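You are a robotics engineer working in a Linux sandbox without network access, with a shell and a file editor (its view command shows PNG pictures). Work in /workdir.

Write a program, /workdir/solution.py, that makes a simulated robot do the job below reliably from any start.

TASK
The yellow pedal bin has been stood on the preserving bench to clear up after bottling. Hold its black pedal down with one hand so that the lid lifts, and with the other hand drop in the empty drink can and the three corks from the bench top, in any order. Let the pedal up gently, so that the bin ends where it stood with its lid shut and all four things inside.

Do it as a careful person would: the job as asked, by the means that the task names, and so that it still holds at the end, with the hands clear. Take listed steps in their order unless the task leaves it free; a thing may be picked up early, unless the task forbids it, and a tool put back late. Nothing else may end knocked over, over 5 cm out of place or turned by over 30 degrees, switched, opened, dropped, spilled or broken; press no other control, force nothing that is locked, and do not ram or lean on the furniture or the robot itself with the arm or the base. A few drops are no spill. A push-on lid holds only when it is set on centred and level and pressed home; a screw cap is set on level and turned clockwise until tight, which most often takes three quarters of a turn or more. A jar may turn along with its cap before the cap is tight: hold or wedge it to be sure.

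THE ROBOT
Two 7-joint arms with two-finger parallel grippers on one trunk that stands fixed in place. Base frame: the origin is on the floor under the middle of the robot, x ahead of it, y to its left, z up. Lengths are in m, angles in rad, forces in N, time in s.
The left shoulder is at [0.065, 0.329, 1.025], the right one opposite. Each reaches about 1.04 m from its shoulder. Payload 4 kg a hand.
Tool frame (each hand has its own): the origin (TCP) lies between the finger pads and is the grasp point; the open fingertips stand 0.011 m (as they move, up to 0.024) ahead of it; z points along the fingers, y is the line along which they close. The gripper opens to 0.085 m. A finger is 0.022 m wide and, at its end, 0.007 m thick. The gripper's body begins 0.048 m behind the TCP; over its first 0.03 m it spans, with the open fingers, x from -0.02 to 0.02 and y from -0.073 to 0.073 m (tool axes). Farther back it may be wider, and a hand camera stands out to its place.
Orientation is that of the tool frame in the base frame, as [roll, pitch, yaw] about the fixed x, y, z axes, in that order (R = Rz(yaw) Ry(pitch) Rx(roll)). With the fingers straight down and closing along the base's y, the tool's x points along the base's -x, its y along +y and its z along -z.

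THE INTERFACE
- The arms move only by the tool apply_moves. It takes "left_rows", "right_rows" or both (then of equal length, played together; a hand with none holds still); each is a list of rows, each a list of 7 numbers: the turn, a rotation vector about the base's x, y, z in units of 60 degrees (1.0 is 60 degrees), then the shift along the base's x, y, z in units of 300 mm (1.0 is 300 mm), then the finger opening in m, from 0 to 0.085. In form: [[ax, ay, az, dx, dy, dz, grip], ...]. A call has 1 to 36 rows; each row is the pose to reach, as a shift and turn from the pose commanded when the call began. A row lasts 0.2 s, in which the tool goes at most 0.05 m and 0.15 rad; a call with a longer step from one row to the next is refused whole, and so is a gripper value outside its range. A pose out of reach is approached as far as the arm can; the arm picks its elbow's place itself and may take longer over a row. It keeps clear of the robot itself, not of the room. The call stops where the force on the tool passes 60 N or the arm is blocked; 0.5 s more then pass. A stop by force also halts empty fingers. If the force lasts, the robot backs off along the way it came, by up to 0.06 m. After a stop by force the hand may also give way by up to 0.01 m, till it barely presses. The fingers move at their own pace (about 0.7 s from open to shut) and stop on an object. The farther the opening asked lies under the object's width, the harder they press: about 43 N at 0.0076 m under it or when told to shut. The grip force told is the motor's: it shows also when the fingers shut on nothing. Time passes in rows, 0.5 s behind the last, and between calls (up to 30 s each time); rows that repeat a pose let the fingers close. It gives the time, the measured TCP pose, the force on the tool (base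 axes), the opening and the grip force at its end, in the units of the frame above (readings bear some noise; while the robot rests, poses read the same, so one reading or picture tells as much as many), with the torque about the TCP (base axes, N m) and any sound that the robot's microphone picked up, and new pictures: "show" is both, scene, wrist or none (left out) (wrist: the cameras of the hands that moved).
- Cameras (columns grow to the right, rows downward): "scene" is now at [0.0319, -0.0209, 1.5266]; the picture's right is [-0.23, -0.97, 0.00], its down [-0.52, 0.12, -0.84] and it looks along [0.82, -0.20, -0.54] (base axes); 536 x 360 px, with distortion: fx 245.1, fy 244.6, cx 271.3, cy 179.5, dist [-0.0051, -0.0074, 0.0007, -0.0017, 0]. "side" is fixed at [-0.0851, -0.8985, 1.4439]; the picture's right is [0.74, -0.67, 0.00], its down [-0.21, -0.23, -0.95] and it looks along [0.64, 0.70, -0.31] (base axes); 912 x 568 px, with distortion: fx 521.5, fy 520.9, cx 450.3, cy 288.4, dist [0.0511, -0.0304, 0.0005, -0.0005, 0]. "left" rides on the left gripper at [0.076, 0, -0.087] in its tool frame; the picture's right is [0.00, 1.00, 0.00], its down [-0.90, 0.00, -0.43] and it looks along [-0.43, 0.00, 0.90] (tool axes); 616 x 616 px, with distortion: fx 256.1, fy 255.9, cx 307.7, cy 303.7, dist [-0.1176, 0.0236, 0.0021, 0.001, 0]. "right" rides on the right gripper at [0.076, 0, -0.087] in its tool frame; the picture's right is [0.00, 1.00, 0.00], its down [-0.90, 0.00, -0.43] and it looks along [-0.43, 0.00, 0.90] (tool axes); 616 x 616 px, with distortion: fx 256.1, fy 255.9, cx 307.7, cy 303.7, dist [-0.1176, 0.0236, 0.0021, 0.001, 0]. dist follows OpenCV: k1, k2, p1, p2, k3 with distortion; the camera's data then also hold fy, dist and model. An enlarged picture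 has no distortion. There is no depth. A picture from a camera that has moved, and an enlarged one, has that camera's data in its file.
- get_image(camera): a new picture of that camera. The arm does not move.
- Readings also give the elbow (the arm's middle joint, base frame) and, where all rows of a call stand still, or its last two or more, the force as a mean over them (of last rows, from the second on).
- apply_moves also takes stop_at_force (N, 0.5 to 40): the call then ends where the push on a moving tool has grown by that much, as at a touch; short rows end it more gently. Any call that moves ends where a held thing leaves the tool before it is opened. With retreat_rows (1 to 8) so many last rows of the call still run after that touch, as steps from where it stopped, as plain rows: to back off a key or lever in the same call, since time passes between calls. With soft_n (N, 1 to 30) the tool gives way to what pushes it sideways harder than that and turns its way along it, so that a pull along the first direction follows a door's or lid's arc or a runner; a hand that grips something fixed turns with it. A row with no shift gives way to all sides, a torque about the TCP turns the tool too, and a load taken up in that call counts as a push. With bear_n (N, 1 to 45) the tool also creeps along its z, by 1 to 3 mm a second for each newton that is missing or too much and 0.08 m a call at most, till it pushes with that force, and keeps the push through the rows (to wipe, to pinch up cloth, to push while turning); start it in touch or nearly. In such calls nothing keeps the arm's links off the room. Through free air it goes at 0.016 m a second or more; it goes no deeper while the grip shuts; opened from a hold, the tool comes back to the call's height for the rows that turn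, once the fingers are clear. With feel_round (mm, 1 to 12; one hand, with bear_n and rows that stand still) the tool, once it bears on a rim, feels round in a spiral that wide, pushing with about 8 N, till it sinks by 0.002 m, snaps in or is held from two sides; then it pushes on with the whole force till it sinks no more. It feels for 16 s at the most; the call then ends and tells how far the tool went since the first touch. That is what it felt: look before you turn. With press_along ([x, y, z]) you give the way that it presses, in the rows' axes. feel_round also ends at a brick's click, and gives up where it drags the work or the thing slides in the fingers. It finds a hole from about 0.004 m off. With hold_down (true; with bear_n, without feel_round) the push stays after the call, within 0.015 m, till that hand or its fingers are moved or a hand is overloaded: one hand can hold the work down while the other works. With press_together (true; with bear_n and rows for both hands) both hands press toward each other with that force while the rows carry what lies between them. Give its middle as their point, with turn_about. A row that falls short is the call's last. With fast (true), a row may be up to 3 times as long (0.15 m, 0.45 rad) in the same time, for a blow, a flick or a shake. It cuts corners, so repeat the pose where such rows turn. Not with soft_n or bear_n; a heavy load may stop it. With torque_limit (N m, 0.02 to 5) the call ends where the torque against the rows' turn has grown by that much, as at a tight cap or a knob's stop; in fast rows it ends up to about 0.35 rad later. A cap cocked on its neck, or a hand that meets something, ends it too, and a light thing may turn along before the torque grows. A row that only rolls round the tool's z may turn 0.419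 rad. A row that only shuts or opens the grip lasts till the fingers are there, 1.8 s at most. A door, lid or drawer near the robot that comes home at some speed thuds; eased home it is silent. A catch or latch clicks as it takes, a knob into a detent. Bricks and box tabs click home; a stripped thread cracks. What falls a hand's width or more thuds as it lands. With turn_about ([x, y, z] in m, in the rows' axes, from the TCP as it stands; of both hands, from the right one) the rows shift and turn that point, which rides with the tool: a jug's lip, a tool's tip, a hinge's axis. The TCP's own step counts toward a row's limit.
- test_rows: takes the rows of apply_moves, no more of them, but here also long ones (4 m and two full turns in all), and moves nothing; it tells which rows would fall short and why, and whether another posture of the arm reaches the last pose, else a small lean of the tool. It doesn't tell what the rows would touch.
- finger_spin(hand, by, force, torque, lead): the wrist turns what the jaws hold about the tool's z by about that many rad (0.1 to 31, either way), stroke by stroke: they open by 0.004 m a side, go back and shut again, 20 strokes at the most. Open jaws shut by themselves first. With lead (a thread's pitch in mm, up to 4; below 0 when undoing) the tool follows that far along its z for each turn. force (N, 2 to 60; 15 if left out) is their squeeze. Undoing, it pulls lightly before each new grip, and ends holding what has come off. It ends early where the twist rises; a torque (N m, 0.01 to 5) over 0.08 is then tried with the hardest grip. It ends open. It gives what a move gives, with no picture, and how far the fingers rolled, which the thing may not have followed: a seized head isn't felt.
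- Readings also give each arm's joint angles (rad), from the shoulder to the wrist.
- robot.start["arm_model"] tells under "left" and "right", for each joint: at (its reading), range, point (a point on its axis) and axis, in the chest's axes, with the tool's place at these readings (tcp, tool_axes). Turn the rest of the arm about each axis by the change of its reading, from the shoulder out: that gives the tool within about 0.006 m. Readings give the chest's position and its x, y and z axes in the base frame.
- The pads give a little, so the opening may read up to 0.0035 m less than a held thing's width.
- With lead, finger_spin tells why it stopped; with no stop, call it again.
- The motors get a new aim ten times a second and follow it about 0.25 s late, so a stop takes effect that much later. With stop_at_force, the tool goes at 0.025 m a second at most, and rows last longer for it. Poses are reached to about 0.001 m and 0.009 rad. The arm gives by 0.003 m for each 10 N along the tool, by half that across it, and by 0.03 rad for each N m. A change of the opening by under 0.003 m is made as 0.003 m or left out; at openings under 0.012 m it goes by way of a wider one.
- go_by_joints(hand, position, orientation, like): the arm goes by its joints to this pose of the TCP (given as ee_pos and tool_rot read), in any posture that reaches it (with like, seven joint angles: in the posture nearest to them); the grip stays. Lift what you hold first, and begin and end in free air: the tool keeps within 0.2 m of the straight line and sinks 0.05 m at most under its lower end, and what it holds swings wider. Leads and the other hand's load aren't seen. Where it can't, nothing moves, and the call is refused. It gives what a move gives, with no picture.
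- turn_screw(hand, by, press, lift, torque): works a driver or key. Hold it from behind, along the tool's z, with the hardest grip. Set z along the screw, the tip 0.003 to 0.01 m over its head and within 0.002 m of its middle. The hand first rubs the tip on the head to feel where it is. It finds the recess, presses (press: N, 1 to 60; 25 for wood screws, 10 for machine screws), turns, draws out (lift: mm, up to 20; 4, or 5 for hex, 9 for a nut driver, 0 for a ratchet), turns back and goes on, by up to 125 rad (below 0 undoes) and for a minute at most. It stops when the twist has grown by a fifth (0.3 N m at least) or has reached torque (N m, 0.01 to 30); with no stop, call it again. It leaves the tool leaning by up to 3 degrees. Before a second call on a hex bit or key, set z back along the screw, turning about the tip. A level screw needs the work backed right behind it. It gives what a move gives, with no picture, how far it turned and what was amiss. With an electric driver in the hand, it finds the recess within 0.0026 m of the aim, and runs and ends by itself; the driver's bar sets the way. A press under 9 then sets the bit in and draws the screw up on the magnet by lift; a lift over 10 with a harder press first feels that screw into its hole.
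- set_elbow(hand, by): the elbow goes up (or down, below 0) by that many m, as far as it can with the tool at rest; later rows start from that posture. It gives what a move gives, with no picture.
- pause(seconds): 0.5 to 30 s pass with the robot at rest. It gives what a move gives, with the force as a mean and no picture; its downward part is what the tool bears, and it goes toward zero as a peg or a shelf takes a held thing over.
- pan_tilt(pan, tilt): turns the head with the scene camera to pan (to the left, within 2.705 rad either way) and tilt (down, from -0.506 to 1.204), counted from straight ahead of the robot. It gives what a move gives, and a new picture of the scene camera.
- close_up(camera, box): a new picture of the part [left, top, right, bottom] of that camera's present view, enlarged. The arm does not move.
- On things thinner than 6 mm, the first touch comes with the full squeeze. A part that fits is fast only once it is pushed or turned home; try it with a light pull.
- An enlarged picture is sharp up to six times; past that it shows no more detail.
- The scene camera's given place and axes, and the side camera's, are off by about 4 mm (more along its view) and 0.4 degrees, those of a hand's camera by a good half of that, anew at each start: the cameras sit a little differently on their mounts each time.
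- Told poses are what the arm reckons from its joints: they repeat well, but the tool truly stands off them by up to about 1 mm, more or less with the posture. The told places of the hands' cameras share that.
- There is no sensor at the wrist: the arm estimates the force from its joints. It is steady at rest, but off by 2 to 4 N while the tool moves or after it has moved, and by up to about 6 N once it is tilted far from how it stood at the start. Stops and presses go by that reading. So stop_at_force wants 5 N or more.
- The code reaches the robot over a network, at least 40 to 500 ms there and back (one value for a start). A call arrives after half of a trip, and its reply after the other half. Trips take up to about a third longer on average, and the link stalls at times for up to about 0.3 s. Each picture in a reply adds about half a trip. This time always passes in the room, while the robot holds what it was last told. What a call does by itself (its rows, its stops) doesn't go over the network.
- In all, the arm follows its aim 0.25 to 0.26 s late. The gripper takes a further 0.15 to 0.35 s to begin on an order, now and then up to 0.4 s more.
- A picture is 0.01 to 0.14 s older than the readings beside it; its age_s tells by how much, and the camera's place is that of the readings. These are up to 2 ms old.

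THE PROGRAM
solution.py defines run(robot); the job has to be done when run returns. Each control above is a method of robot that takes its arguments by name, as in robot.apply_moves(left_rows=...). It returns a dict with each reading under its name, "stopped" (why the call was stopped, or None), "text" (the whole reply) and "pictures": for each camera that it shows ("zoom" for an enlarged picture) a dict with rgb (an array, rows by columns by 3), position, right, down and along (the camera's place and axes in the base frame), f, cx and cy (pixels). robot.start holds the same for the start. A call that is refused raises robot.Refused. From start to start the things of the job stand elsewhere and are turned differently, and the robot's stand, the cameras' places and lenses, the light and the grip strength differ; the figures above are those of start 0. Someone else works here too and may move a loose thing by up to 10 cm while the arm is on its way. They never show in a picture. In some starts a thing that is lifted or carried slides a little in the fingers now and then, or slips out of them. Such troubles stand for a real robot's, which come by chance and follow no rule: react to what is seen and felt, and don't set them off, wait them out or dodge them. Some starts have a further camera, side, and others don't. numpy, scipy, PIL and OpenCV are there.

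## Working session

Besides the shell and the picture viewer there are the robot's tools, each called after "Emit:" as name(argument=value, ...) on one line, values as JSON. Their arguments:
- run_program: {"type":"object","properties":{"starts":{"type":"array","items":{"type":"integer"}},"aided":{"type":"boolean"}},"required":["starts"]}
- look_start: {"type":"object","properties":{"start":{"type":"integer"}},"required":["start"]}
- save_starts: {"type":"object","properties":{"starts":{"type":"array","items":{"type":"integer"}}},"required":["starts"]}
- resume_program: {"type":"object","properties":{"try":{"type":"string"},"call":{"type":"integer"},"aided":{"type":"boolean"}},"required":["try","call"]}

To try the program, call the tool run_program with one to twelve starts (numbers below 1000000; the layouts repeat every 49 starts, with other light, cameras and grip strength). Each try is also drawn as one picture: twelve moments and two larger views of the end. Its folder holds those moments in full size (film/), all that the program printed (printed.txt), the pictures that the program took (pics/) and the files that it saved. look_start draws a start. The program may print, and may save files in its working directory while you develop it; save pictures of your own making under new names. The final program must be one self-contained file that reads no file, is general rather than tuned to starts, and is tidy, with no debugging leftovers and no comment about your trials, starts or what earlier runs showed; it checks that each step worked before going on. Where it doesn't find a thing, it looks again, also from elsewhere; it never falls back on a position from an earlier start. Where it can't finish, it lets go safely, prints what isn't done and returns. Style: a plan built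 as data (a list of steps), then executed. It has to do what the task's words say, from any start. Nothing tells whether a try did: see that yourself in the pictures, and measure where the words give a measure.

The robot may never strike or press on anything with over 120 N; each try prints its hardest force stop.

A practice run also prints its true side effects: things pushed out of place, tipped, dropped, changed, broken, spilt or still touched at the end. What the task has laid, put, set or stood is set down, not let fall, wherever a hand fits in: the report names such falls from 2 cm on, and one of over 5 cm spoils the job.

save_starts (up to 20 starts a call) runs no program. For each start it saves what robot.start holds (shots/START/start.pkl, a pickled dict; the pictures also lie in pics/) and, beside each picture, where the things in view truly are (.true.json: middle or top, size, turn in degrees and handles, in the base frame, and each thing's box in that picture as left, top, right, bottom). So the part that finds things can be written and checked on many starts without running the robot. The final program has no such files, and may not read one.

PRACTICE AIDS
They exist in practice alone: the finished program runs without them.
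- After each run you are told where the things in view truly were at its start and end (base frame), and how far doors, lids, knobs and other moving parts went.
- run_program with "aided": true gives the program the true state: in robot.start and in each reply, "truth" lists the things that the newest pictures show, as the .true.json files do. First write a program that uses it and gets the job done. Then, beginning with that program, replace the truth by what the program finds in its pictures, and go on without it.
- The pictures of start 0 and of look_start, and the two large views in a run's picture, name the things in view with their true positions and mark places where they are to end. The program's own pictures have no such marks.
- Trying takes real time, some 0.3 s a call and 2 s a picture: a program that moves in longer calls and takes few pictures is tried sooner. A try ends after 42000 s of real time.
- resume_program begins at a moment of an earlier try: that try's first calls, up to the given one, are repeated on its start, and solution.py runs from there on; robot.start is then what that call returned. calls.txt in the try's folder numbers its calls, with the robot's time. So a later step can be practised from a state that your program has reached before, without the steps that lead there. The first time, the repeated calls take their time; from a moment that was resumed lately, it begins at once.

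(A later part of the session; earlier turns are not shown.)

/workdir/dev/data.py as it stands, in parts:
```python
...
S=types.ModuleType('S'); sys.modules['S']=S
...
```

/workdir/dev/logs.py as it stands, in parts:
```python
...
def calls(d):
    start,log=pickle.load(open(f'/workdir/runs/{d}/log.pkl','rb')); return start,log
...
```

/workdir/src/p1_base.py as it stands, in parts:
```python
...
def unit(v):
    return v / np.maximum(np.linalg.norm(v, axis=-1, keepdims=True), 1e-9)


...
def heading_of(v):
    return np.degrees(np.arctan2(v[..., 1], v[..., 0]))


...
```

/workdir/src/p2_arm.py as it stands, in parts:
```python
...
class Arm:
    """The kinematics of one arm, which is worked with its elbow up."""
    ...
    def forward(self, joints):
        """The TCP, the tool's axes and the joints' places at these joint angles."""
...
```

View /workdir/runs/017_start19/film.png

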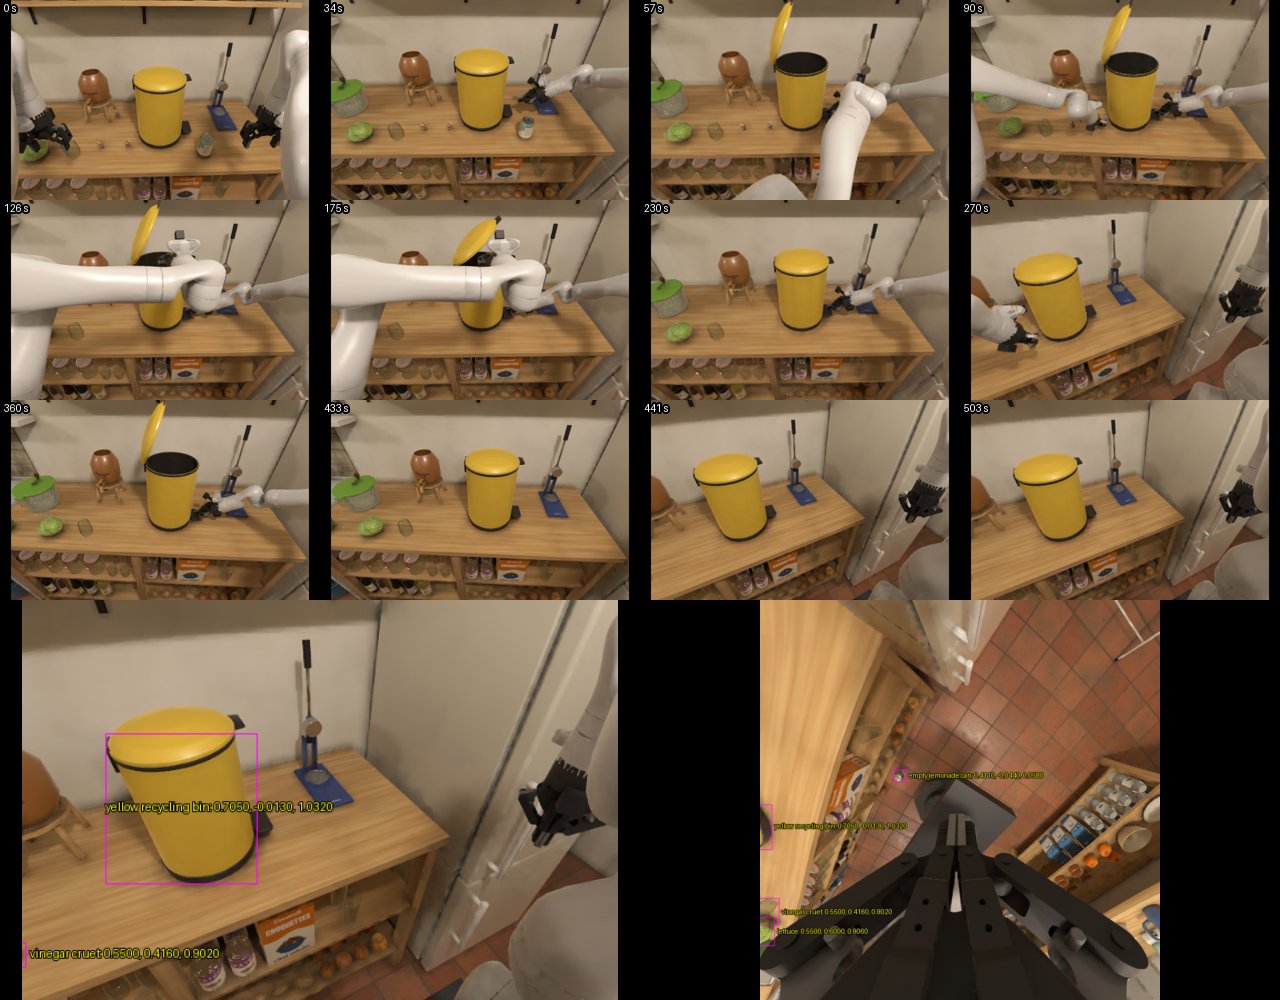

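```bash
cd /workdir && cat > dev/show.py <<'E'
from logs import *
d=sys.argv[1]; a,b=int(sys.argv[2]),int(sys.argv[3]); sides=sys.argv[4:] or S.SIDES
start,log=calls(d)
from scipy.spatial.transform import Rotation as R
def ang(o,h):
    M=R.from_euler('xyz',o[h+'_tool_rot']).as_matrix(); z=M[:,2]
    return round(float(S.heading_of(z))),round(float(np.degrees(-np.arcsin(z[2]))))
for i,(n,k,o) in enumerate(log,1):
    if a<=i<=b:
        if isinstance(o,str): print(i,n,'REFUSED',o[:100]); continue
        s=f'{i} {n[:9]} t={o.get("time")}'
        if n=='apply_moves':
            for h in sides:
                if h+'_rows' in k:
                    r=np.array(k[h+'_rows']); s+=f' {h[0]} n={len(r)} d={(r[-1,3:6]*.3).round(3)} g={r[-1,6]:.3f} -> {np.round(o[h+"_ee_pos"],3)} {ang(o,h)} F={np.round(o[h+"_wrist_force"],0)} gap={o[h+"_finger_gap"]:.4f} gf={o[h+"_grip_force"]:.0f}'
                    if 'J' in sys.argv[0:1] or len(sys.argv)>4: s+=f' J={np.round(o[h+"_joint angles"],2)}'
            if o.get('stopped'): s+=' STOP '+o['stopped'][:70]
            if o.get('heard'): s+=' heard '+str(o['heard'])
        else: s+=' '+str({kk:(np.round(v,2) if not isinstance(v,str) else v) for kk,v in k.items()})[:90]
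        print(s)
E
cd dev && python3 show.py 017_start19 28 38 left; python3 show.py 017_start19 68 100 left
```

```text
28 pan_tilt t=51.6 {'pan': np.float64(-0.02), 'tilt': np.float64(0.66)}
29 apply_mov t=57.1 l n=24 d=[ 0.292 -0.755 -0.104] g=0.085 -> [ 0.504 -0.214  1.036] (-18, 53) F=[ 1.  2. -2.] gap=0.0852 gf=0 J=[-1.65 -0.81 -2.12  1.17 -0.46  0.87 -0.35]
30 get_image t=None {'camera': 'left'}
31 apply_mov t=58.5 l n=3 d=[ 0.01  -0.009 -0.032] g=0.085 -> [ 0.513 -0.223  1.004] (-18, 52) F=[ 1.  4. -3.] gap=0.0852 gf=0 J=[-1.67 -0.86 -2.15  1.19 -0.47  0.8  -0.36]
32 apply_mov t=61.6 l n=6 d=[ 0.036 -0.011 -0.047] g=0.085 -> [ 0.548 -0.234  0.958] (-18, 52) F=[ 3.  2. -0.] gap=0.0852 gf=0 J=[-1.76 -0.95 -2.2   1.14 -0.52  0.74 -0.33]
33 apply_mov t=63.7 l n=2 d=[0. 0. 0.] g=0.062 -> [ 0.548 -0.234  0.958] (-18, 53) F=[2. 3. 2.] gap=0.0653 gf=12 J=[-1.76 -0.95 -2.2   1.12 -0.52  0.76 -0.35]
34 apply_mov t=65.1 l n=4 d=[-0.012  0.004  0.044] g=0.062 -> [ 0.537 -0.23   1.001] (-18, 53) F=[ 2.  3. -3.] gap=0.0653 gf=12 J=[-1.73 -0.89 -2.16  1.11 -0.5   0.83 -0.34]
35 apply_mov t=67.3 l n=16 d=[0.005 0.055 0.34 ] g=0.062 -> [ 0.529 -0.179  1.069] (-28, 53) F=[ 1.  3. -1.] gap=0.0624 gf=0 J=[-1.78 -0.65 -2.26  1.25 -0.46  0.81 -0.01] STOP stopped in row 5 (left hand): the held thing left the tool; the comman
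36 apply_mov t=69.7 l n=2 d=[0. 0. 0.] g=0.085 -> [ 0.528 -0.178  1.07 ] (-28, 53) F=[ 2.  3. -2.] gap=0.0852 gf=0 J=[-1.78 -0.65 -2.26  1.25 -0.46  0.81 -0.01] heard thud, thud
37 apply_mov t=71.3 l n=5 d=[-0.057  0.062 -0.029] g=0.085 -> [ 0.471 -0.116  1.041] (-48, 65) F=[-0.  4. -1.] gap=0.0852 gf=0 J=[-1.92 -0.5  -2.41  1.41 -0.52  0.94  0.42]
38 get_image t=None {'camera': 'left'}
68 apply_mov t=129.8 l n=3 d=[-0.07 -0.01 -0.  ] g=0.048 -> [ 0.595 -0.052  1.278] (8, 12) F=[ 2.  4. -2.] gap=0.0488 gf=0 J=[ 0.56  0.58 -0.89  1.32  1.81  1.53 -1.7 ]
69 apply_mov t=133.9 l n=16 d=[-0.116  0.184 -0.115] g=0.048 -> [0.479 0.131 1.162] (-7, 51) F=[ 2.  2. -2.] gap=0.0488 gf=0 J=[-0.76  0.38 -1.85  1.74  0.97  1.19 -1.09]
70 apply_mov t=137.7 l n=15 d=[ 0.303  0.128 -0.188] g=0.048 -> [0.783 0.259 0.974] (5, 53) F=[ 2.  2. -0.] gap=0.0488 gf=0 J=[-0.38  1.01 -1.26  1.32  1.52  1.09 -1.08]
71 get_image t=None {'camera': 'left'}
72 apply_mov t=139.4 l n=4 d=[ 0.026  0.003 -0.032] g=0.048 -> [0.809 0.262 0.944] (5, 52) F=[-0.  2. -1.] gap=0.0488 gf=0 J=[-0.35  1.08 -1.23  1.26  1.57  1.05 -1.07]
73 apply_mov t=141.6 l n=6 d=[ 0.037  0.003 -0.049] g=0.048 -> [0.825 0.259 0.925] (6, 52) F=[ 2.  1. -1.] gap=0.0488 gf=0 J=[-0.32  1.12 -1.19  1.22  1.59  1.03 -1.08] STOP stopped in row 4 (left hand): the force on the tool changed by as much
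74 apply_mov t=142.6 l n=2 d=[0. 0. 0.] g=0.048 -> [0.824 0.258 0.925] (6, 52) F=[ 2.  1. -1.] gap=0.0488 gf=0 J=[-0.32  1.12 -1.19  1.22  1.59  1.03 -1.07]
75 apply_mov t=144.4 l n=6 d=[-0.039  0.001  0.049] g=0.048 -> [0.785 0.26  0.974] (5, 52) F=[ 2.  4. -2.] gap=0.0488 gf=0 J=[-0.38  1.01 -1.26  1.32  1.52  1.08 -1.08]
76 apply_mov t=146.1 l n=5 d=[-0.018 -0.018 -0.021] g=0.048 -> [0.767 0.242 0.954] (15, 38) F=[ 1.  3. -1.] gap=0.0488 gf=0 J=[-0.27  0.97 -1.08  1.61  1.94  1.11 -1.78]
77 get_image t=None {'camera': 'left'}
78 apply_mov t=147.8 l n=4 d=[ 0.031  0.008 -0.025] g=0.048 -> [0.797 0.25  0.929] (15, 38) F=[3. 4. 0.] gap=0.0488 gf=0 J=[-0.26  1.03 -1.03  1.53  1.98  1.06 -1.75]
79 apply_mov t=151.2 l n=5 d=[ 0.046  0.013 -0.036] g=0.048 -> [0.841 0.26  0.895] (16, 37) F=[1. 3. 1.] gap=0.0484 gf=0 J=[-0.22  1.14 -0.98  1.39  2.04  1.02 -1.72] STOP stopped in row 5 (left hand): the force on the tool changed by as much
80 apply_mov t=152.2 l n=2 d=[0. 0. 0.] g=0.048 -> [0.84  0.26  0.895] (16, 37) F=[1. 1. 1.] gap=0.0484 gf=0 J=[-0.22  1.13 -0.98  1.39  2.04  1.02 -1.72]
81 apply_mov t=155.2 l n=8 d=[-0.073 -0.019  0.058] g=0.048 -> [0.768 0.243 0.953] (15, 38) F=[ 2.  4. -1.] gap=0.0488 gf=0 J=[-0.26  0.96 -1.07  1.61  1.93  1.1  -1.78]
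82 apply_mov t=156.0 l n=1 d=[-0.001 -0.001  0.001] g=0.048 -> [0.766 0.242 0.954] (15, 38) F=[ 3.  2. -0.] gap=0.0488 gf=0 J=[-0.27  0.96 -1.07  1.61  1.93  1.1  -1.78]
83 get_image t=None {'camera': 'left'}
84 apply_mov t=158.5 l n=4 d=[ 0.031  0.008 -0.024] g=0.048 -> [0.798 0.25  0.93 ] (15, 37) F=[ 1.  2. -0.] gap=0.0488 gf=0 J=[-0.25  1.03 -1.02  1.53  1.98  1.06 -1.76]
85 apply_mov t=161.5 l n=6 d=[ 0.045  0.012 -0.038] g=0.048 -> [0.841 0.259 0.894] (16, 38) F=[-1.  2.  1.] gap=0.0488 gf=0 J=[-0.22  1.13 -0.98  1.38  2.02  1.01 -1.7 ]
86 apply_mov t=163.6 l n=2 d=[0. 0. 0.] g=0.018 -> [0.842 0.262 0.892] (15, 38) F=[ 1.  4. -1.] gap=0.0236 gf=21 J=[-0.23  1.14 -0.98  1.39  2.03  1.   -1.7 ]
87 apply_mov t=165.1 l n=4 d=[-0.015 -0.004  0.042] g=0.018 -> [0.827 0.259 0.934] (15, 38) F=[ 2.  3. -2.] gap=0.0236 gf=22 J=[-0.24  1.06 -1.03  1.42  1.96  1.03 -1.66]
88 apply_mov t=170.4 l n=16 d=[-0.274 -0.111  0.19 ] g=0.018 -> [0.553 0.148 1.124] (1, 31) F=[ 1.  4. -1.] gap=0.0236 gf=21 J=[-0.48  0.42 -1.52  2.02  1.62  1.1  -1.82]
89 apply_mov t=174.3 l n=16 d=[ 0.044 -0.2    0.156] g=0.018 -> [ 0.598 -0.052  1.279] (8, 12) F=[ 2.  4. -1.] gap=0.0236 gf=21 J=[ 0.51  0.64 -1.03  1.31  1.9   1.61 -1.67]
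90 pan_tilt t=175.4 {'pan': np.float64(-0.02), 'tilt': np.float64(0.66)}
91 apply_mov t=180.3 l n=16 d=[-0.192  0.282 -0.06 ] g=0.018 -> [0.406 0.23  1.219] (33, 54) F=[-0. -0. -1.] gap=0.0236 gf=22 J=[-0.42 -0.15 -1.    1.55  0.45  1.41 -1.21]
92 apply_mov t=184.7 l n=15 d=[-0.194  0.311 -0.079] g=0.018 -> [0.212 0.54  1.14 ] (138, 90) F=[-1.  3. -4.] gap=0.0236 gf=22 J=[-0.54 -0.15  0.33  1.69  0.06  1.6  -0.09]
93 apply_mov t=186.3
94 apply_mov t=187.9
95 apply_mov t=189.5
96 apply_mov t=191.2
97 apply_mov t=199.0
98 apply_mov t=206.8
99 apply_mov t=214.6
100 apply_mov t=222.4
```

```bash
cd /workdir/dev && python3 - <<'E'
from logs import *
start,log=calls('017_start19')
for i,(n,k,o) in enumerate(log,1):
    if 17<=i<=112 and n=='apply_moves' and (i<30 or i%3==0 or i>85):
        print(i,o['time'],np.round(o['right_ee_pos'],4),np.round(o['right_wrist_force'],1))
E
grep -n "^press" ../runs/017_start19/trace.txt | head -14; ls ../runs/017_start19/pics | sed -n 1,60p | tr '\n' ' '
```

```text
17 38.3 [ 0.707 -0.178  0.935] [2.2 2.5 0.7]
18 39.5 [ 0.707 -0.178  0.93 ] [2.7 2.3 0.8]
19 40.8 [ 0.707 -0.178  0.927] [1.6 1.8 5. ]
20 42.0 [ 0.707 -0.178  0.927] [-0.3  0.7 10.6]
21 43.2 [ 0.707 -0.179  0.926] [-1.7 -1.1 15.4]
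22 44.4 [ 0.707 -0.178  0.921] [-1.4  0.3 15.5]
23 45.6 [ 0.707 -0.178  0.915] [-2.2 -0.5 15.2]
24 46.8 [ 0.707 -0.178  0.908] [-1.3  0.3 11.4]
25 48.0 [ 0.707 -0.178  0.901] [-0.1  1.   9.3]
26 49.2 [ 0.707 -0.178  0.899] [-2.2  1.6 14. ]
27 50.5 [ 0.707 -0.178  0.899] [-4.3  0.8 21. ]
29 57.1 [ 0.707 -0.178  0.899] [-4.4  0.8 21.1]
33 63.7 [ 0.707 -0.178  0.899] [-4.3  0.7 21.2]
36 69.7 [ 0.707 -0.178  0.9  ] [0.1 2.  4.2]
39 77.2 [ 0.707 -0.178  0.901] [0.2 2.1 4.9]
51 91.2 [ 0.707 -0.178  0.901] [0.  2.  5.6]
57 104.2 [ 0.707 -0.178  0.901] [0.3 2.2 5.5]
60 111.9 [ 0.707 -0.178  0.901] [-0.1  1.9  5.9]
63 118.8 [ 0.707 -0.178  0.901] [0.3 2.1 5.6]
66 127.2 [ 0.707 -0.178  0.901] [-0.3  2.1  6.2]
69 133.9 [ 0.707 -0.178  0.901] [-0.5  1.6  6.8]
72 139.4 [ 0.707 -0.178  0.901] [-0.3  2.   6.5]
75 144.4 [ 0.707 -0.178  0.905] [0.  2.7 4.9]
78 147.8 [ 0.707 -0.178  0.905] [-0.5  2.4  5.4]
81 155.2 [ 0.707 -0.179  0.909] [-0.7  2.6  5.7]
84 158.5 [ 0.707 -0.179  0.909] [-0.5  2.7  5.8]
86 163.6 [ 0.707 -0.179  0.91 ] [-0.7  2.6  6.2]
87 165.1 [ 0.707 -0.179  0.91 ] [-0.7  2.5  6.3]
88 170.4 [ 0.707 -0.179  0.91 ] [-0.8  2.5  6.3]
89 174.3 [ 0.707 -0.179  0.91 ] [-0.6  2.6  6.1]
91 180.3 [ 0.707 -0.179  0.91 ] [-0.8  2.3  6.5]
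92 184.7 [ 0.707 -0.179  0.91 ] [-0.7  2.4  6.3]
93 186.3 [ 0.707 -0.179  0.911] [-1.   2.6  5.9]
94 187.9 [ 0.707 -0.179  0.915] [-1.1  2.4  6.4]
95 189.5 [ 0.707 -0.179  0.918] [-1.6  1.3  7.8]
96 191.2 [ 0.707 -0.179  0.922] [-2.1  1.4  8.4]
97 199.0 [ 0.707 -0.179  0.926] [-1.8  2.5  8.9]
98 206.8 [ 0.707 -0.179  0.927] [-1.5  2.8  7.9]
99 214.6 [ 0.707 -0.179  0.927] [-0.3  3.3  3.9]
100 222.4 [ 0.707 -0.179  0.927] [ 1.3  4.1 -0.5]
101 230.2 [ 0.707 -0.178  0.929] [ 1.2  3.7 -0.9]
102 238.1 [ 0.707 -0.179  0.932] [ 1.1  4.3 -0.4]
103 240.4 [ 0.68  -0.233  0.995] [ 0.9  3.8 -1.9]
104 246.2 [ 0.206 -0.546  1.14 ] [-1.1  2.2 -1.3]
5:press 0.9347 0.8968557521937308 [2.2 2.5 0.7]
6:press 0.9299 0.8968557521937308 [2.7 2.3 0.8]
7:press 0.9274 0.8968557521937308 [1.6 1.8 5. ]
8:press 0.9272 0.8968557521937308 [-0.3  0.7 10.6]
9:press 0.9256 0.8968557521937308 [-1.7 -1.1 15.4]
10:press 0.9207 0.8968557521937308 [-1.4  0.3 15.5]
11:press 0.915 0.8968557521937308 [-2.2 -0.5 15.2]
13:press 0.908 0.8968557521937308 [-1.3  0.3 11.4]
14:press 0.9014 0.8968557521937308 [-0.1  1.   9.3]
15:press 0.8989 0.8968557521937308 [-2.2  1.6 14. ]
16:press 0.8988 0.8968557521937308 [-4.3  0.8 21. ]
45:press 0.9353 0.8968557521937308 [0.6 1.9 0.9]
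46:press 0.9305 0.8968557521937308 [0.5 1.7 1.3]
47:press 0.9277 0.8968557521937308 [0.  1.6 3.3]
000_left.json 000_left.png 000_right.json 000_right.png 000_scene.json 000_scene.png 000_side.json 000_side.png 006_scene.json 006_scene.png 007_scene.json 007_scene.png 008_zoom.json 008_zoom.png 009_zoom.json 009_zoom.png 010_zoom.json 010_zoom.png 011_zoom.json 011_zoom.png 012_zoom.json 012_zoom.png 013_zoom.json 013_zoom.png 016_scene.json 016_scene.png 017_zoom.json 017_zoom.png 018_right.json 018_right.png 033_scene.json 033_scene.png 036_left.json 036_left.png 046_left.json 046_left.png 049_scene.json 049_scene.png 050_zoom.json 050_zoom.png 051_zoom.json 051_zoom.png 052_zoom.json 052_zoom.png 053_zoom.json 053_zoom.png 054_zoom.json 054_zoom.png 055_zoom.json 055_zoom.png 058_left.json 058_left.png 066_scene.json 066_scene.png 072_left.json 072_left.png 080_scene.json 080_scene.png 087_left.json 087_left.png 
```

```bash
cd /workdir/dev && python3 show.py 017_start33 127 150 right | cut -c1-260; python3 - <<'E'
from logs import *
start,log=calls('017_start33')
print(start['arm_model']['right'])
for i,(n,k,o) in enumerate(log,1):
    if n=='apply_moves' and 128<=i<=145 :
        print(i,[l for l in o['text'].splitlines() if not re.match(r'(left|right)_|time|chest|head',l)])
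E
```

```text
127 apply_mov t=269.0 r n=2 d=[0. 0. 0.] g=0.048 -> [ 0.892 -0.152  1.279] (-15, 12) F=[-3.  4.  0.] gap=0.0475 gf=0 J=[-2.5  -0.8  -2.48  0.79 -2.63 -0.54  2.14] heard thud
128 apply_mov t=270.5 r n=3 d=[-0.067  0.018  0.   ] g=0.048 -> [ 0.824 -0.135  1.28 ] (-14, 12) F=[-2.  3.  1.] gap=0.0475 gf=0 J=[-2.28 -0.68 -2.31  1.08 -2.52 -0.45  1.99]
129 apply_mov t=274.3 r n=14 d=[-0.191 -0.089 -0.286] g=0.048 -> [ 0.636 -0.217  1.009] (-7, 70) F=[-1.  1. -0.] gap=0.0475 gf=0 J=[-2.87 -0.48 -3.03  1.42 -3.08 -0.93  2.91]
130 apply_mov t=275.3 r n=1 d=[-0.003 -0.007 -0.015] g=0.048 -> [ 0.634 -0.22   1.   ] (-10, 73) F=[-2.  2.  1.] gap=0.0475 gf=0 J=[-2.87 -0.5  -3.04  1.39 -3.08 -0.97  2.91]
131 get_image t=None {'camera': 'right'}
132 apply_mov t=277.0 r n=4 d=[ 0.011 -0.004 -0.046] g=0.048 -> [ 0.634 -0.22   0.999] (-10, 73) F=[-2.  1.  2.] gap=0.0475 gf=0 J=[-2.87 -0.5  -3.03  1.4  -3.08 -0.96  2.91]
133 apply_mov t=278.2 r n=2 d=[0. 0. 0.] g=0.048 -> [ 0.634 -0.22   0.999] (-10, 73) F=[-2.  2. -0.] gap=0.0475 gf=0 J=[-2.87 -0.5  -3.03  1.4  -3.08 -0.97  2.92]
134 apply_mov t=279.2 r n=1 d=[ 0.001 -0.004 -0.006] g=0.048 -> [ 0.634 -0.22   0.998] (-10, 73) F=[-2.  1.  1.] gap=0.0475 gf=0 J=[-2.87 -0.5  -3.03  1.4  -3.08 -0.96  2.91]
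135 apply_mov t=280.3 r n=1 d=[ 0.001 -0.004 -0.005] g=0.048 -> [ 0.634 -0.221  0.998] (-10, 73) F=[-2.  1.  0.] gap=0.0475 gf=0 J=[-2.87 -0.5  -3.03  1.4  -3.08 -0.96  2.92]
136 get_image t=None {'camera': 'right'}
137 apply_mov t=282.0 r n=4 d=[ 0.011 -0.003 -0.043] g=0.048 -> [ 0.634 -0.22   0.996] (-10, 73) F=[-1.  2. -0.] gap=0.0475 gf=0 J=[-2.87 -0.51 -3.04  1.39 -3.08 -0.97  2.92]
138 apply_mov t=283.2 r n=2 d=[0. 0. 0.] g=0.048 -> [ 0.634 -0.22   0.996] (-10, 73) F=[-1.  2. -0.] gap=0.0475 gf=0 J=[-2.87 -0.51 -3.04  1.39 -3.08 -0.97  2.92]
139 apply_mov t=284.2 r n=1 d=[ 0.001 -0.004 -0.003] g=0.048 -> [ 0.634 -0.22   0.996] (-10, 73) F=[-1.  2.  0.] gap=0.0475 gf=0 J=[-2.87 -0.51 -3.04  1.39 -3.08 -0.97  2.92]
140 apply_mov t=285.3 r n=1 d=[ 0.001 -0.004 -0.002] g=0.048 -> [ 0.634 -0.22   0.995] (-10, 73) F=[-2.  1.  0.] gap=0.0475 gf=0 J=[-2.87 -0.51 -3.04  1.39 -3.08 -0.97  2.92]
141 get_image t=None {'camera': 'right'}
142 apply_mov t=286.9 r n=4 d=[ 0.012 -0.004 -0.04 ] g=0.048 -> [ 0.634 -0.22   0.994] (-10, 73) F=[-1.  2.  1.] gap=0.0475 gf=0 J=[-2.87 -0.51 -3.04  1.4  -3.08 -0.96  2.92]
143 apply_mov t=288.1 r n=2 d=[0. 0. 0.] g=0.048 -> [ 0.634 -0.22   0.994] (-10, 73) F=[-1.  2.  2.] gap=0.0475 gf=0 J=[-2.87 -0.51 -3.04  1.4  -3.08 -0.96  2.92]
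144 apply_mov t=289.1 r n=1 d=[ 0.001 -0.004 -0.001] g=0.048 -> [ 0.634 -0.22   0.994] (-10, 73) F=[-1.  2.  2.] gap=0.0475 gf=0 J=[-2.87 -0.51 -3.04  1.4  -3.08 -0.96  2.92]
145 apply_mov t=290.7 r n=6 d=[-0.056 -0.143  0.056] g=0.085 -> [ 0.63  -0.234  1.002] (-12, 73) F=[-3.  2.  0.] gap=0.0851 gf=0 J=[-2.89 -0.49 -3.03  1.4  -3.08 -0.98  2.94]
146 apply_mov t=291.8 r n=5 d=[-0.052 -0.129  0.049] g=0.085 -> [ 0.619 -0.249  1.009] (-9, 71) F=[-2.  1.  1.] gap=0.0851 gf=0 J=[-2.91 -0.43 -3.03  1.48 -3.08 -0.93  2.95]
147 apply_mov t=293.2 r n=5 d=[-0.041 -0.114  0.041] g=0.085 -> [ 0.592 -0.29   1.029] (-10, 69) F=[-2.  3. -0.] gap=0.0851 gf=0 J=[-2.97 -0.32 -3.02  1.6  -3.08 -0.86  2.97]
148 apply_mov t=294.4 r n=15 d=[-0.428 -0.278  0.111] g=0.085 -> [ 0.563 -0.307  1.036] (-12, 70) F=[-2.  2.  1.] gap=0.0851 gf=0 J=[-3.03 -0.26 -3.06  1.66 -3.06 -0.89  2.92]
149 apply_mov t=295.5 r n=14 d=[-0.399 -0.261  0.104] g=0.085 -> [ 0.546 -0.319  1.041] (-15, 71) F=[-1.  2. -1.] gap=0.0851 gf=0 J=[-3.02 -0.23 -3.04  1.67 -3.06 -0.93  2.9 ]
150 apply_mov t=299.2 r n=14 d=[-0.382 -0.249  0.099] g=0.085 -> [ 0.163 -0.568  1.139] (24, 90) F=[-1.  0. -0.] gap=0.0851 gf=0 J=[-2.53  0.52 -2.09  1.66 -2.69 -1.74  2.44]
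{'at': [-1.22766, 0.44035, -1.77483, 1.56731, 0.43249, 1.66016, 2.61503], 'range': [[-3.05433, 3.05433], [-2.19911, 2.19911], [-3.05433, 3.05433], [0.03491, 2.53073], [-3.05433, 3.05433], [-2.04204, 2.04204], [-3.05433, 3.05433]], 'point': [[0.06, -0.33, -0.1284], [0.0549, -0.3318, 0.0], [0.0791, -0.4184, 0.1903], [0.1062, -0.498, 0.3833], [0.2825, -0.3887, 0.4046], [0.3736, -0.3356, 0.4141], [0.3736, -0.3354, 0.2466]], 'axis': [[0.0, 0.0, 1.0], [0.9417, 0.3364, 0.0], [-0.1434, 0.4014, -0.9046], [-0.4888, 0.766, 0.4174], [-0.861, -0.5006, -0.0895], [-0.5027, 0.8645, 0.0], [-0.0003, -0.0002, 1.0]], 'slides': [False, False, False, False, False, False, False], 'tcp': [0.3736, -0.3353, 0.1046], 'tool_axes': [[-1.0, -0.0001, -0.0003], [-0.0001, 1.0, 0.0002], [0.0003, 0.0002, -1.0]]}
128 ["right joints allow a turn about the tool's z of: [5.411, -1.222]"]
129 ['right hand out of reach, approached as far as the arm can: row 14 (row 14: joint 3, 5 at its end (1 is at the shoulder); short by 0.017 m and 0.087 rad)', "right joints allow a turn about the tool's z of: [5.934, -0.175]"]
130 ['right hand out of reach, approached as far as the arm can: row 1 (row 1: joint 3, 5 at its end (1 is at the shoulder); short by 0.009 m and 0.07 rad)', "right joints allow a turn about the tool's z of: [5.934, -0.175]"]
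132 ['right hand out of reach, approached as far as the arm can: row 1 (row 1: joint 3, 5 at its end (1 is at the shoulder); short by 0.01 m and 0.07 rad)', "right joints allow a turn about the tool's z of: [5.934, -0.175]"]
133 ["right joints allow a turn about the tool's z of: [5.934, -0.175]"]
134 ['right hand out of reach, approached as far as the arm can: row 1 (row 1: joint 3, 5 at its end (1 is at the shoulder); short by 0.006 m and 0.07 rad)', "right joints allow a turn about the tool's z of: [5.934, -0.175]"]
135 ['right hand out of reach, approached as far as the arm can: row 1 (row 1: joint 3, 5 at its end (1 is at the shoulder); short by 0.006 m and 0.07 rad)', "right joints allow a turn about the tool's z of: [5.934, -0.175]"]
137 ['right hand out of reach, approached as far as the arm can: row 1 (row 1: joint 3, 5 at its end (1 is at the shoulder); short by 0.01 m and 0.07 rad)', "right joints allow a turn about the tool's z of: [5.934, -0.175]"]
138 ["right joints allow a turn about the tool's z of: [5.934, -0.175]"]
139 ['right hand out of reach, approached as far as the arm can: row 1 (row 1: joint 3, 5 at its end (1 is at the shoulder); short by 0.004 m and 0.052 rad)', "right joints allow a turn about the tool's z of: [5.934, -0.175]"]
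140 ['right hand out of reach, approached as far as the arm can: row 1 (row 1: joint 3, 5 at its end (1 is at the shoulder); short by 0.004 m and 0.052 rad)', "right joints allow a turn about the tool's z of: [5.934, -0.175]"]
142 ['right hand out of reach, approached as far as the arm can: row 1 (row 1: joint 3, 5 at its end (1 is at the shoulder); short by 0.009 m and 0.052 rad)', "right joints allow a turn about the tool's z of: [5.934, -0.175]"]
143 ["right joints allow a turn about the tool's z of: [5.934, -0.175]"]
144 ['right hand out of reach, approached as far as the arm can: row 1 (row 1: joint 3, 5 at its end (1 is at the shoulder); short by 0.004 m and 0.052 rad)', "right joints allow a turn about the tool's z of: [5.934, -0.175]"]
145 ['right hand out of reach, approached as far as the arm can: row 1 (row 1: joint 3, 5 at its end (1 is at the shoulder); short by 0.01 m and 0.052 rad)', "right joints allow a turn about the tool's z of: [5.934, 0.0]"]
```

View /workdir/runs/017_start33/film.png

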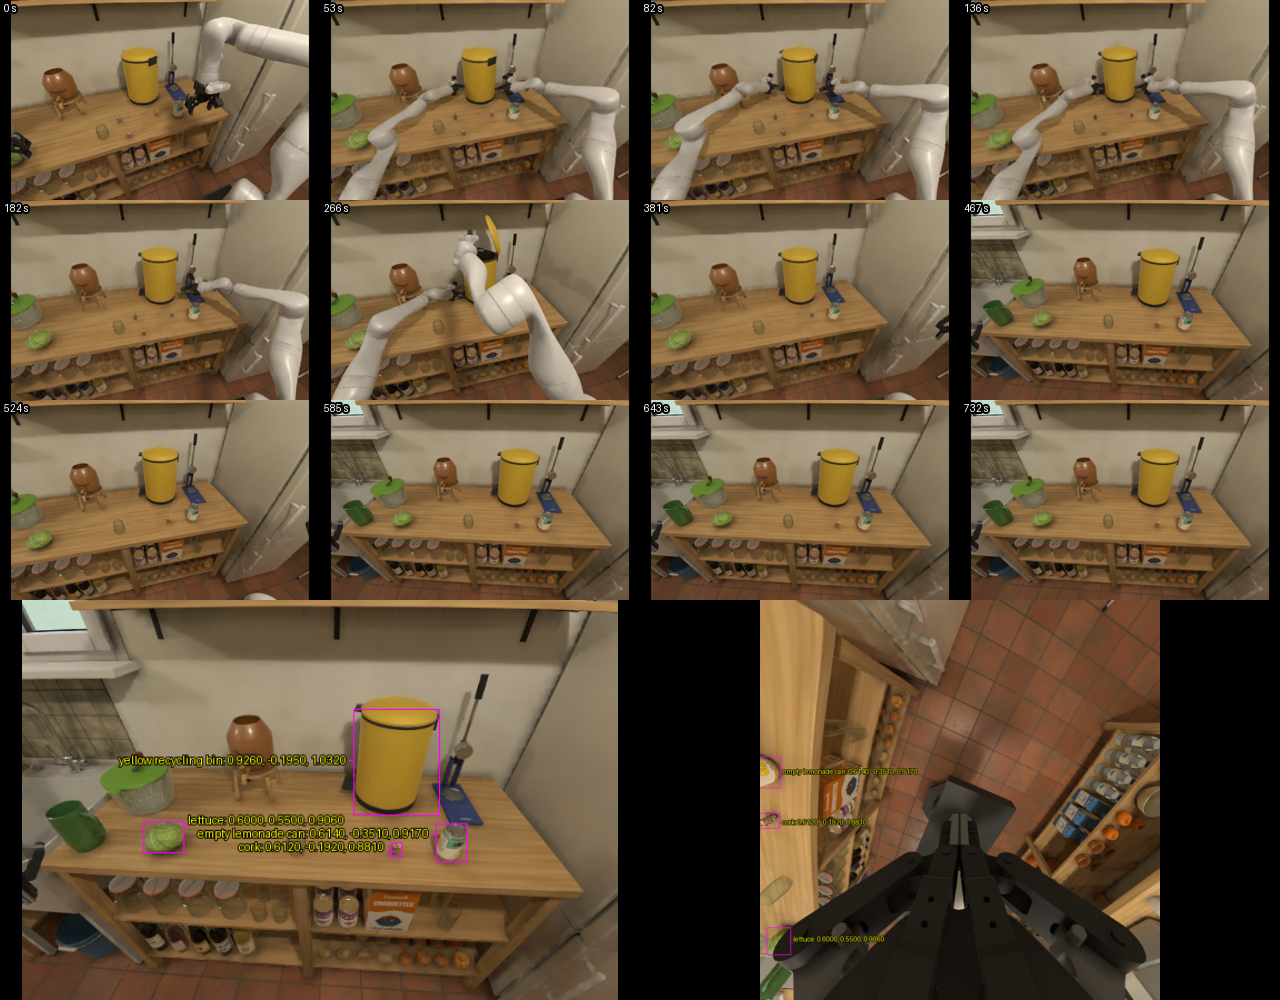

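```bash
cd /workdir/dev && cat > t_elbow.py <<'E'
from logs import *
from scipy.spatial.transform import Rotation as R
for d in sys.argv[1:]:
    start,log=calls(d); arms={h:S.Arm(start,h) for h in S.SIDES}
    print('==',d, 'upper fore tool',arms['left'].upper,arms['left'].fore,arms['left'].tool)
    for h in S.SIDES:
        out=[]
        for i,(n,k,o) in enumerate(log,1):
            if isinstance(o,str) or not (n=='go_by_joints' and k['hand']==h or n=='apply_moves' and h+'_rows' in k): continue
            if n=='apply_moves' and np.linalg.norm(k[h+'_rows'][-1][:6])<0.25: continue
            J=np.array(o[h+'_joint angles']); a=arms[h]; tcp,ax,pl=a.forward(J)
            wrist=tcp-a.tool*ax[:,2]; span=np.linalg.norm(wrist-a.shoulder); line=S.unit(wrist-a.shoulder); side=S.unit(np.cross(S.UP,line))
            along=(a.upper**2-a.fore**2+span**2)/(2*span); rise=np.sqrt(max(a.upper**2-along**2,0)); el=a.shoulder+along*line+rise*np.cross(line,side)
            out.append(f'{i}:{J[1]:.1f},{J[2]:.1f},{J[4]:.1f}|{100*(pl[3]-el)@side:.0f}'+('!' if 'out of reach' in o['text'] else ''))
        print(h,' '.join(out[:46]))
E
python3 t_elbow.py 017_start33 017_start19 017_start6 015_start0
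```

```text
== 017_start33 upper fore tool 0.4207837211680129 0.31439653305976517 0.30950001615508854
left 1:-0.8,0.8,0.6|26 2:-0.1,0.1,0.0|1 12:1.6,-1.9,1.1|8 34:1.4,-1.4,1.3|12 43:1.6,-1.9,1.1|9 88:-0.2,0.4,0.0|3 90:1.1,-0.8,0.5|12 94:1.3,-0.9,0.5|8 168:1.1,-0.8,0.4|12 169:-0.1,0.3,0.0|3 202:1.6,-1.8,0.9|8 206:-0.2,0.5,0.1|4 228:1.6,-1.8,0.9|8 232:-0.2,0.5,0.1|4 254:1.6,-1.8,0.9|8 258:-0.2,0.5,0.1|4 280:1.6,-1.8,0.9|8 284:-0.2,0.5,0.1|4 306:1.6,-1.8,1.0|8 310:-0.1,0.4,0.1|3 320:1.5,-1.3,0.4|14 324:-0.1,0.4,0.1|3
right 1:0.9,-2.3,0.7|-26 3:-0.1,0.0,0.0|-1 13:1.2,-1.2,0.2|-20 89:-0.1,-0.1,-0.0|0 107:-0.5,-2.1,-0.6|14 113:-0.9,-1.6,-0.6|18 118:-0.6,-2.5,-1.5|10 124:-0.7,-2.3,-2.6|11 129:-0.5,-3.0,-3.1|2! 145:-0.5,-3.0,-3.1|2! 146:-0.4,-3.0,-3.1|2! 147:-0.3,-3.0,-3.1|2! 148:-0.3,-3.1,-3.1|2! 149:-0.2,-3.0,-3.1|2! 150:0.5,-2.1,-2.7|-20 178:0.7,-1.1,-2.2|-17 188:0.6,-1.2,-2.2|-17 190:0.6,-1.3,-2.4|-17 200:0.5,-1.3,-2.4|-17 203:1.5,-1.9,-1.5|-24! 207:0.7,-2.2,-2.6|-25 216:0.7,-1.5,-2.2|-20 226:0.7,-1.5,-2.2|-20 229:1.5,-1.9,-1.5|-24! 233:0.7,-2.2,-2.5|-25 242:0.7,-1.5,-2.2|-21 252:0.7,-1.5,-2.2|-20 255:1.5,-1.9,-1.5|-24! 259:0.7,-2.2,-2.6|-25 268:0.7,-1.5,-2.2|-20 278:0.7,-1.5,-2.2|-20 281:1.5,-1.9,-1.5|-24! 285:0.7,-2.2,-2.6|-25 294:0.7,-1.5,-2.2|-20 304:0.7,-1.5,-2.2|-20 307:1.5,-1.9,-1.5|-24! 311:0.7,-2.2,-2.5|-25 321:1.5,-1.8,-1.6|-24! 322:1.5,-1.8,-1.6|-24! 323:1.5,-1.8,-1.6|-24! 325:0.7,-2.2,-2.5|-25
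== 017_start19 upper fore tool 0.42086263792358664 0.3143807405042491 0.3095013731795064
left 1:-0.2,-0.7,-0.1|-5 2:-0.1,-0.0,-0.0|0 29:-0.8,-2.1,-0.5|-14 35:-0.7,-2.3,-0.5|-12 37:-0.5,-2.4,-0.5|-10 39:0.6,-2.1,0.5|24 47:0.5,-1.1,1.0|14 53:0.6,-0.9,1.8|11 58:0.6,-1.2,1.0|17 64:0.6,-0.9,1.8|12 69:0.4,-1.9,1.0|15 70:1.0,-1.3,1.5|19 76:1.0,-1.1,1.9|20 81:1.0,-1.1,1.9|19 88:0.4,-1.5,1.6|16 89:0.6,-1.0,1.9|14 91:-0.1,-1.0,0.4|-6 92:-0.1,0.3,0.1|3 127:0.0,-0.1,-0.0|1 129:0.1,0.1,-0.0|0 131:0.2,-0.3,0.1|2 133:0.5,0.2,-0.1|-2 135:0.6,-0.0,0.0|1 137:0.8,0.1,-0.1|-0 139:0.8,-0.6,-0.1|9 141:0.7,0.1,-0.1|-1 143:-0.1,0.3,0.0|3 173:0.5,0.3,-0.3|-2 175:0.2,0.4,-0.1|-2 177:-0.1,0.4,0.1|3 224:0.0,-0.1,-0.0|1 226:0.1,0.2,-0.1|-0 228:0.1,-0.3,0.1|2 230:0.5,0.3,-0.2|-3 232:0.6,0.1,-0.0|-0 234:0.8,0.1,-0.1|-1 236:0.6,-0.5,-0.2|7 238:0.7,0.2,-0.2|-2 240:-0.2,0.4,0.1|3
right 1:-0.2,-0.6,-0.1|4 3:-0.1,-0.0,-0.0|-0 12:0.7,-0.4,-0.7|-7 103:0.7,-0.5,-0.7|-8 104:-0.1,0.2,0.0|-2 144:0.0,-0.3,0.0|-0 146:0.1,-0.1,0.0|-1 148:0.2,-0.6,0.2|-4 150:0.7,-0.3,0.3|-5 152:0.8,-0.2,0.2|-3 154:0.7,-0.9,0.1|-12 156:-0.1,-0.1,-0.0|0 157:0.8,-0.8,-0.4|-13 200:0.8,-0.8,-0.4|-13 201:-0.1,-0.1,-0.0|0 241:0.0,-0.7,0.0|-1 243:0.2,-0.5,0.1|-3 245:0.2,-0.9,0.3|-7 247:0.7,-0.6,0.5|-8 249:0.8,-0.5,0.4|-6 251:0.8,-1.1,0.4|-15 253:-0.1,-0.4,-0.1|2
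== 017_start6 upper fore tool 0.4208593232898613 0.3144235837210688 0.3095037641128132
left 1:-0.1,-0.4,-0.1|-3 2:-0.1,-0.0,0.0|0 24:0.8,-0.1,-1.1|2 31:0.9,-0.1,-1.1|1 37:0.8,-0.1,-1.1|2 46:-0.1,0.3,0.0|2 65:0.4,-1.0,1.3|12 71:0.5,-0.6,1.7|8 76:0.7,-1.1,0.8|14 82:0.7,-0.4,1.6|5 87:0.4,-0.6,0.6|6 93:0.5,-0.5,1.6|6 98:0.3,0.1,-0.3|-1 104:-0.1,-0.5,0.9|-2 105:0.5,-0.7,1.7|9 110:-0.5,1.0,0.4|19 138:-1.5,1.4,0.6|14 141:-1.5,1.5,0.6|24 156:-0.4,1.0,0.3|17
right 1:-0.2,-0.8,-0.1|7 3:-0.1,-0.0,-0.0|-0 12:0.3,-0.5,0.2|-5 18:0.4,-0.4,0.4|-6 22:0.3,-0.5,0.3|-5 25:1.4,-1.3,0.3|-12 31:1.2,-1.2,0.4|-21 38:1.4,-1.4,0.3|-13 47:-0.1,-0.7,-0.1|4 48:1.2,-1.4,0.6|-16 52:1.3,-1.3,0.7|-14 128:1.2,-1.4,0.6|-16 129:-0.2,-0.7,-0.1|5 139:1.2,-1.3,0.2|-22 148:1.5,-1.4,0.1|-18 157:-0.2,-0.8,-0.1|7
== 015_start0 upper fore tool 0.4207967442839832 0.3144432222198469 0.30950365102854593
left 1:-0.9,0.8,0.6|26 2:-0.1,0.0,0.0|1 12:0.7,-0.7,-0.7|11 16:0.8,-0.7,-0.7|12 90:0.7,-0.7,-0.7|12 91:-0.1,0.0,0.0|1 117:0.9,-0.0,0.3|1 119:0.7,-0.2,0.3|4 121:-0.1,-0.1,-0.0|-0 156:0.9,-0.2,0.5|3 158:0.7,-0.4,0.4|5 160:-0.1,-0.3,-0.0|-2 176:0.9,-0.3,0.6|4 178:0.7,-0.5,0.5|7 180:-0.1,-0.4,-0.1|-2
right 1:-0.1,-0.3,-0.0|2 3:-0.1,-0.1,-0.0|-0 29:0.4,-1.0,0.7|-11 35:0.5,-0.9,1.0|-10 40:0.4,-1.0,0.6|-12 46:0.5,-0.8,0.9|-9 51:0.5,-0.9,0.6|-12 57:0.5,-0.7,0.8|-8 62:0.3,-0.3,0.2|-3 68:-0.0,-0.9,0.9|-0 69:0.6,-0.9,1.8|-11 74:-0.1,0.2,0.0|-2 100:0.9,-0.7,1.5|-11 104:1.0,-0.7,1.6|-10 146:0.9,-0.7,1.5|-11 147:-0.1,0.1,0.0|-1
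```

```bash
cd /workdir/dev && python3 - <<'E'
from logs import *
import os
for d in sorted(os.listdir('/workdir/runs')):
    if not d.startswith(('017','015')): continue
    start,log=calls(d); prev=dict(start)
    for i,(n,k,o) in enumerate(log[:4],1):
        if n=='go_by_joints':
            h=k['hand']; J0=np.array(prev[h+'_joint angles']); J1=np.array(o[h+'_joint angles'])
            print(d,h,'dt %.1f'%(o['time']-prev['time']),'dJ',(J1-J0).round(2),'miss',(J1-k['like']).round(2),[l for l in o['text'].splitlines() if not re.match(r'(left|right)[_ ]j|(left|right)_|time|chest|head',l)])
        prev.update(o)
E
grep -l set_elbow ../runs/*/calls.txt | head
```

```text
015_start0 left dt 10.0 dJ [-2.1   0.73 -0.73 -0.01 -0.64 -0.46 -2.94] miss [ 0.05 -0.    0.04  0.    0.01 -0.   -0.01] []
015_start0 right dt 7.1 dJ [0.29 0.   0.24 0.01 0.03 0.   2.22] miss [-0.08  0.   -0.07 -0.   -0.01 -0.    0.01] []
015_start2 left dt 7.2 dJ [ 0.86  0.02  0.69  0.02  0.1  -0.01  2.14] miss [-0. -0. -0. -0. -0.  0.  0.] []
015_start2 right dt 6.6 dJ [ 0.62  0.01  0.51  0.02  0.07 -0.01  1.93] miss [-0.05 -0.   -0.03  0.   -0.01 -0.    0.01] []
015_start5 left dt 9.1 dJ [-1.94  0.64 -0.78 -0.02 -0.59 -0.36 -2.83] miss [ 0.07 -0.01  0.06  0.01  0.01 -0.   -0.01] []
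015_start5 right dt 10.5 dJ [ 0.93 -0.99  2.33  0.01 -0.68 -0.45 -3.04] miss [ 0.01  0.    0.01 -0.   -0.    0.01  0.  ] []
015_start9 left dt 7.4 dJ [ 0.62  0.01  0.51  0.01  0.06 -0.    2.02] miss [-0.05  0.   -0.04 -0.   -0.01  0.    0.01] []
015_start9 right dt 7.4 dJ [ 0.02  0.    0.01  0.    0.01 -0.    2.22] miss [ 0.01  0.   -0.    0.    0.   -0.   -0.01] []
017_start1 left dt 9.6 dJ [ 0.68 -1.    2.47 -0.1  -0.56 -0.45 -3.05] miss [-0.01  0.   -0.01 -0.   -0.    0.    0.  ] []
017_start1 right dt 7.8 dJ [-1.9   0.56 -0.86 -0.01 -0.55 -0.28 -2.45] miss [ 0.07 -0.    0.06  0.    0.   -0.   -0.01] []
017_start19 left dt 6.6 dJ [ 0.81  0.02  0.65  0.02  0.09 -0.01  2.03] miss [-0.01 -0.   -0.    0.   -0.   -0.    0.  ] []
017_start19 right dt 6.6 dJ [ 0.77  0.02  0.62  0.02  0.09 -0.01  2.02] miss [-0.03  0.   -0.03  0.   -0.01 -0.    0.01] []
017_start33 left dt 9.2 dJ [-1.92  0.64 -0.76 -0.02 -0.58 -0.35 -2.83] miss [ 0.09 -0.    0.08  0.    0.01  0.   -0.02] []
017_start33 right dt 10.5 dJ [ 0.93 -1.    2.33  0.02 -0.68 -0.45 -3.05] miss [ 0.01  0.    0.01  0.   -0.    0.    0.  ] []
017_start35 left dt 6.9 dJ [ 0.85  0.03  0.68  0.02  0.1  -0.01  2.09] miss [-0.04 -0.   -0.03  0.   -0.01 -0.    0.01] []
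017_start35 right dt 7.3 dJ [ 0.67  0.01  0.54  0.01  0.08 -0.01  1.97] miss [-0.05 -0.   -0.05 -0.   -0.   -0.    0.  ] []
017_start36 left dt 6.9 dJ [ 1.03  0.05  0.82  0.02  0.13 -0.02  2.15] miss [ 0.02 -0.    0.02  0.   -0.   -0.   -0.  ] []
017_start36 right dt 6.9 dJ [ 0.6   0.01  0.49  0.01  0.07 -0.    1.87] miss [-0. -0. -0.  0.  0. -0. -0.] []
017_start4 left dt 6.2 dJ [ 0.63  0.01  0.52  0.01  0.07 -0.    1.88] miss [ 0.03 -0.    0.02  0.   -0.   -0.   -0.  ] []
017_start4 right dt 6.9 dJ [ 1.01  0.05  0.79  0.02  0.13 -0.01  2.14] miss [-0.01 -0.   -0.    0.   -0.    0.    0.  ] []
017_start45 left dt 6.6 dJ [ 0.82  0.03  0.66  0.02  0.09 -0.01  2.04] miss [-0.  0.  0.  0. -0. -0.  0.] []
017_start45 right dt 6.6 dJ [ 0.79  0.02  0.64  0.02  0.09 -0.01  2.01] miss [-0.01 -0.   -0.    0.   -0.   -0.    0.  ] []
017_start6 left dt 6.0 dJ [0.53 0.01 0.43 0.01 0.06 0.   1.84] miss [-0.01  0.   -0.01 -0.    0.   -0.    0.  ] []
017_start6 right dt 7.0 dJ [ 1.04  0.06  0.81  0.02  0.14 -0.02  2.18] miss [-0.03 -0.   -0.03 -0.   -0.   -0.    0.  ] []
```

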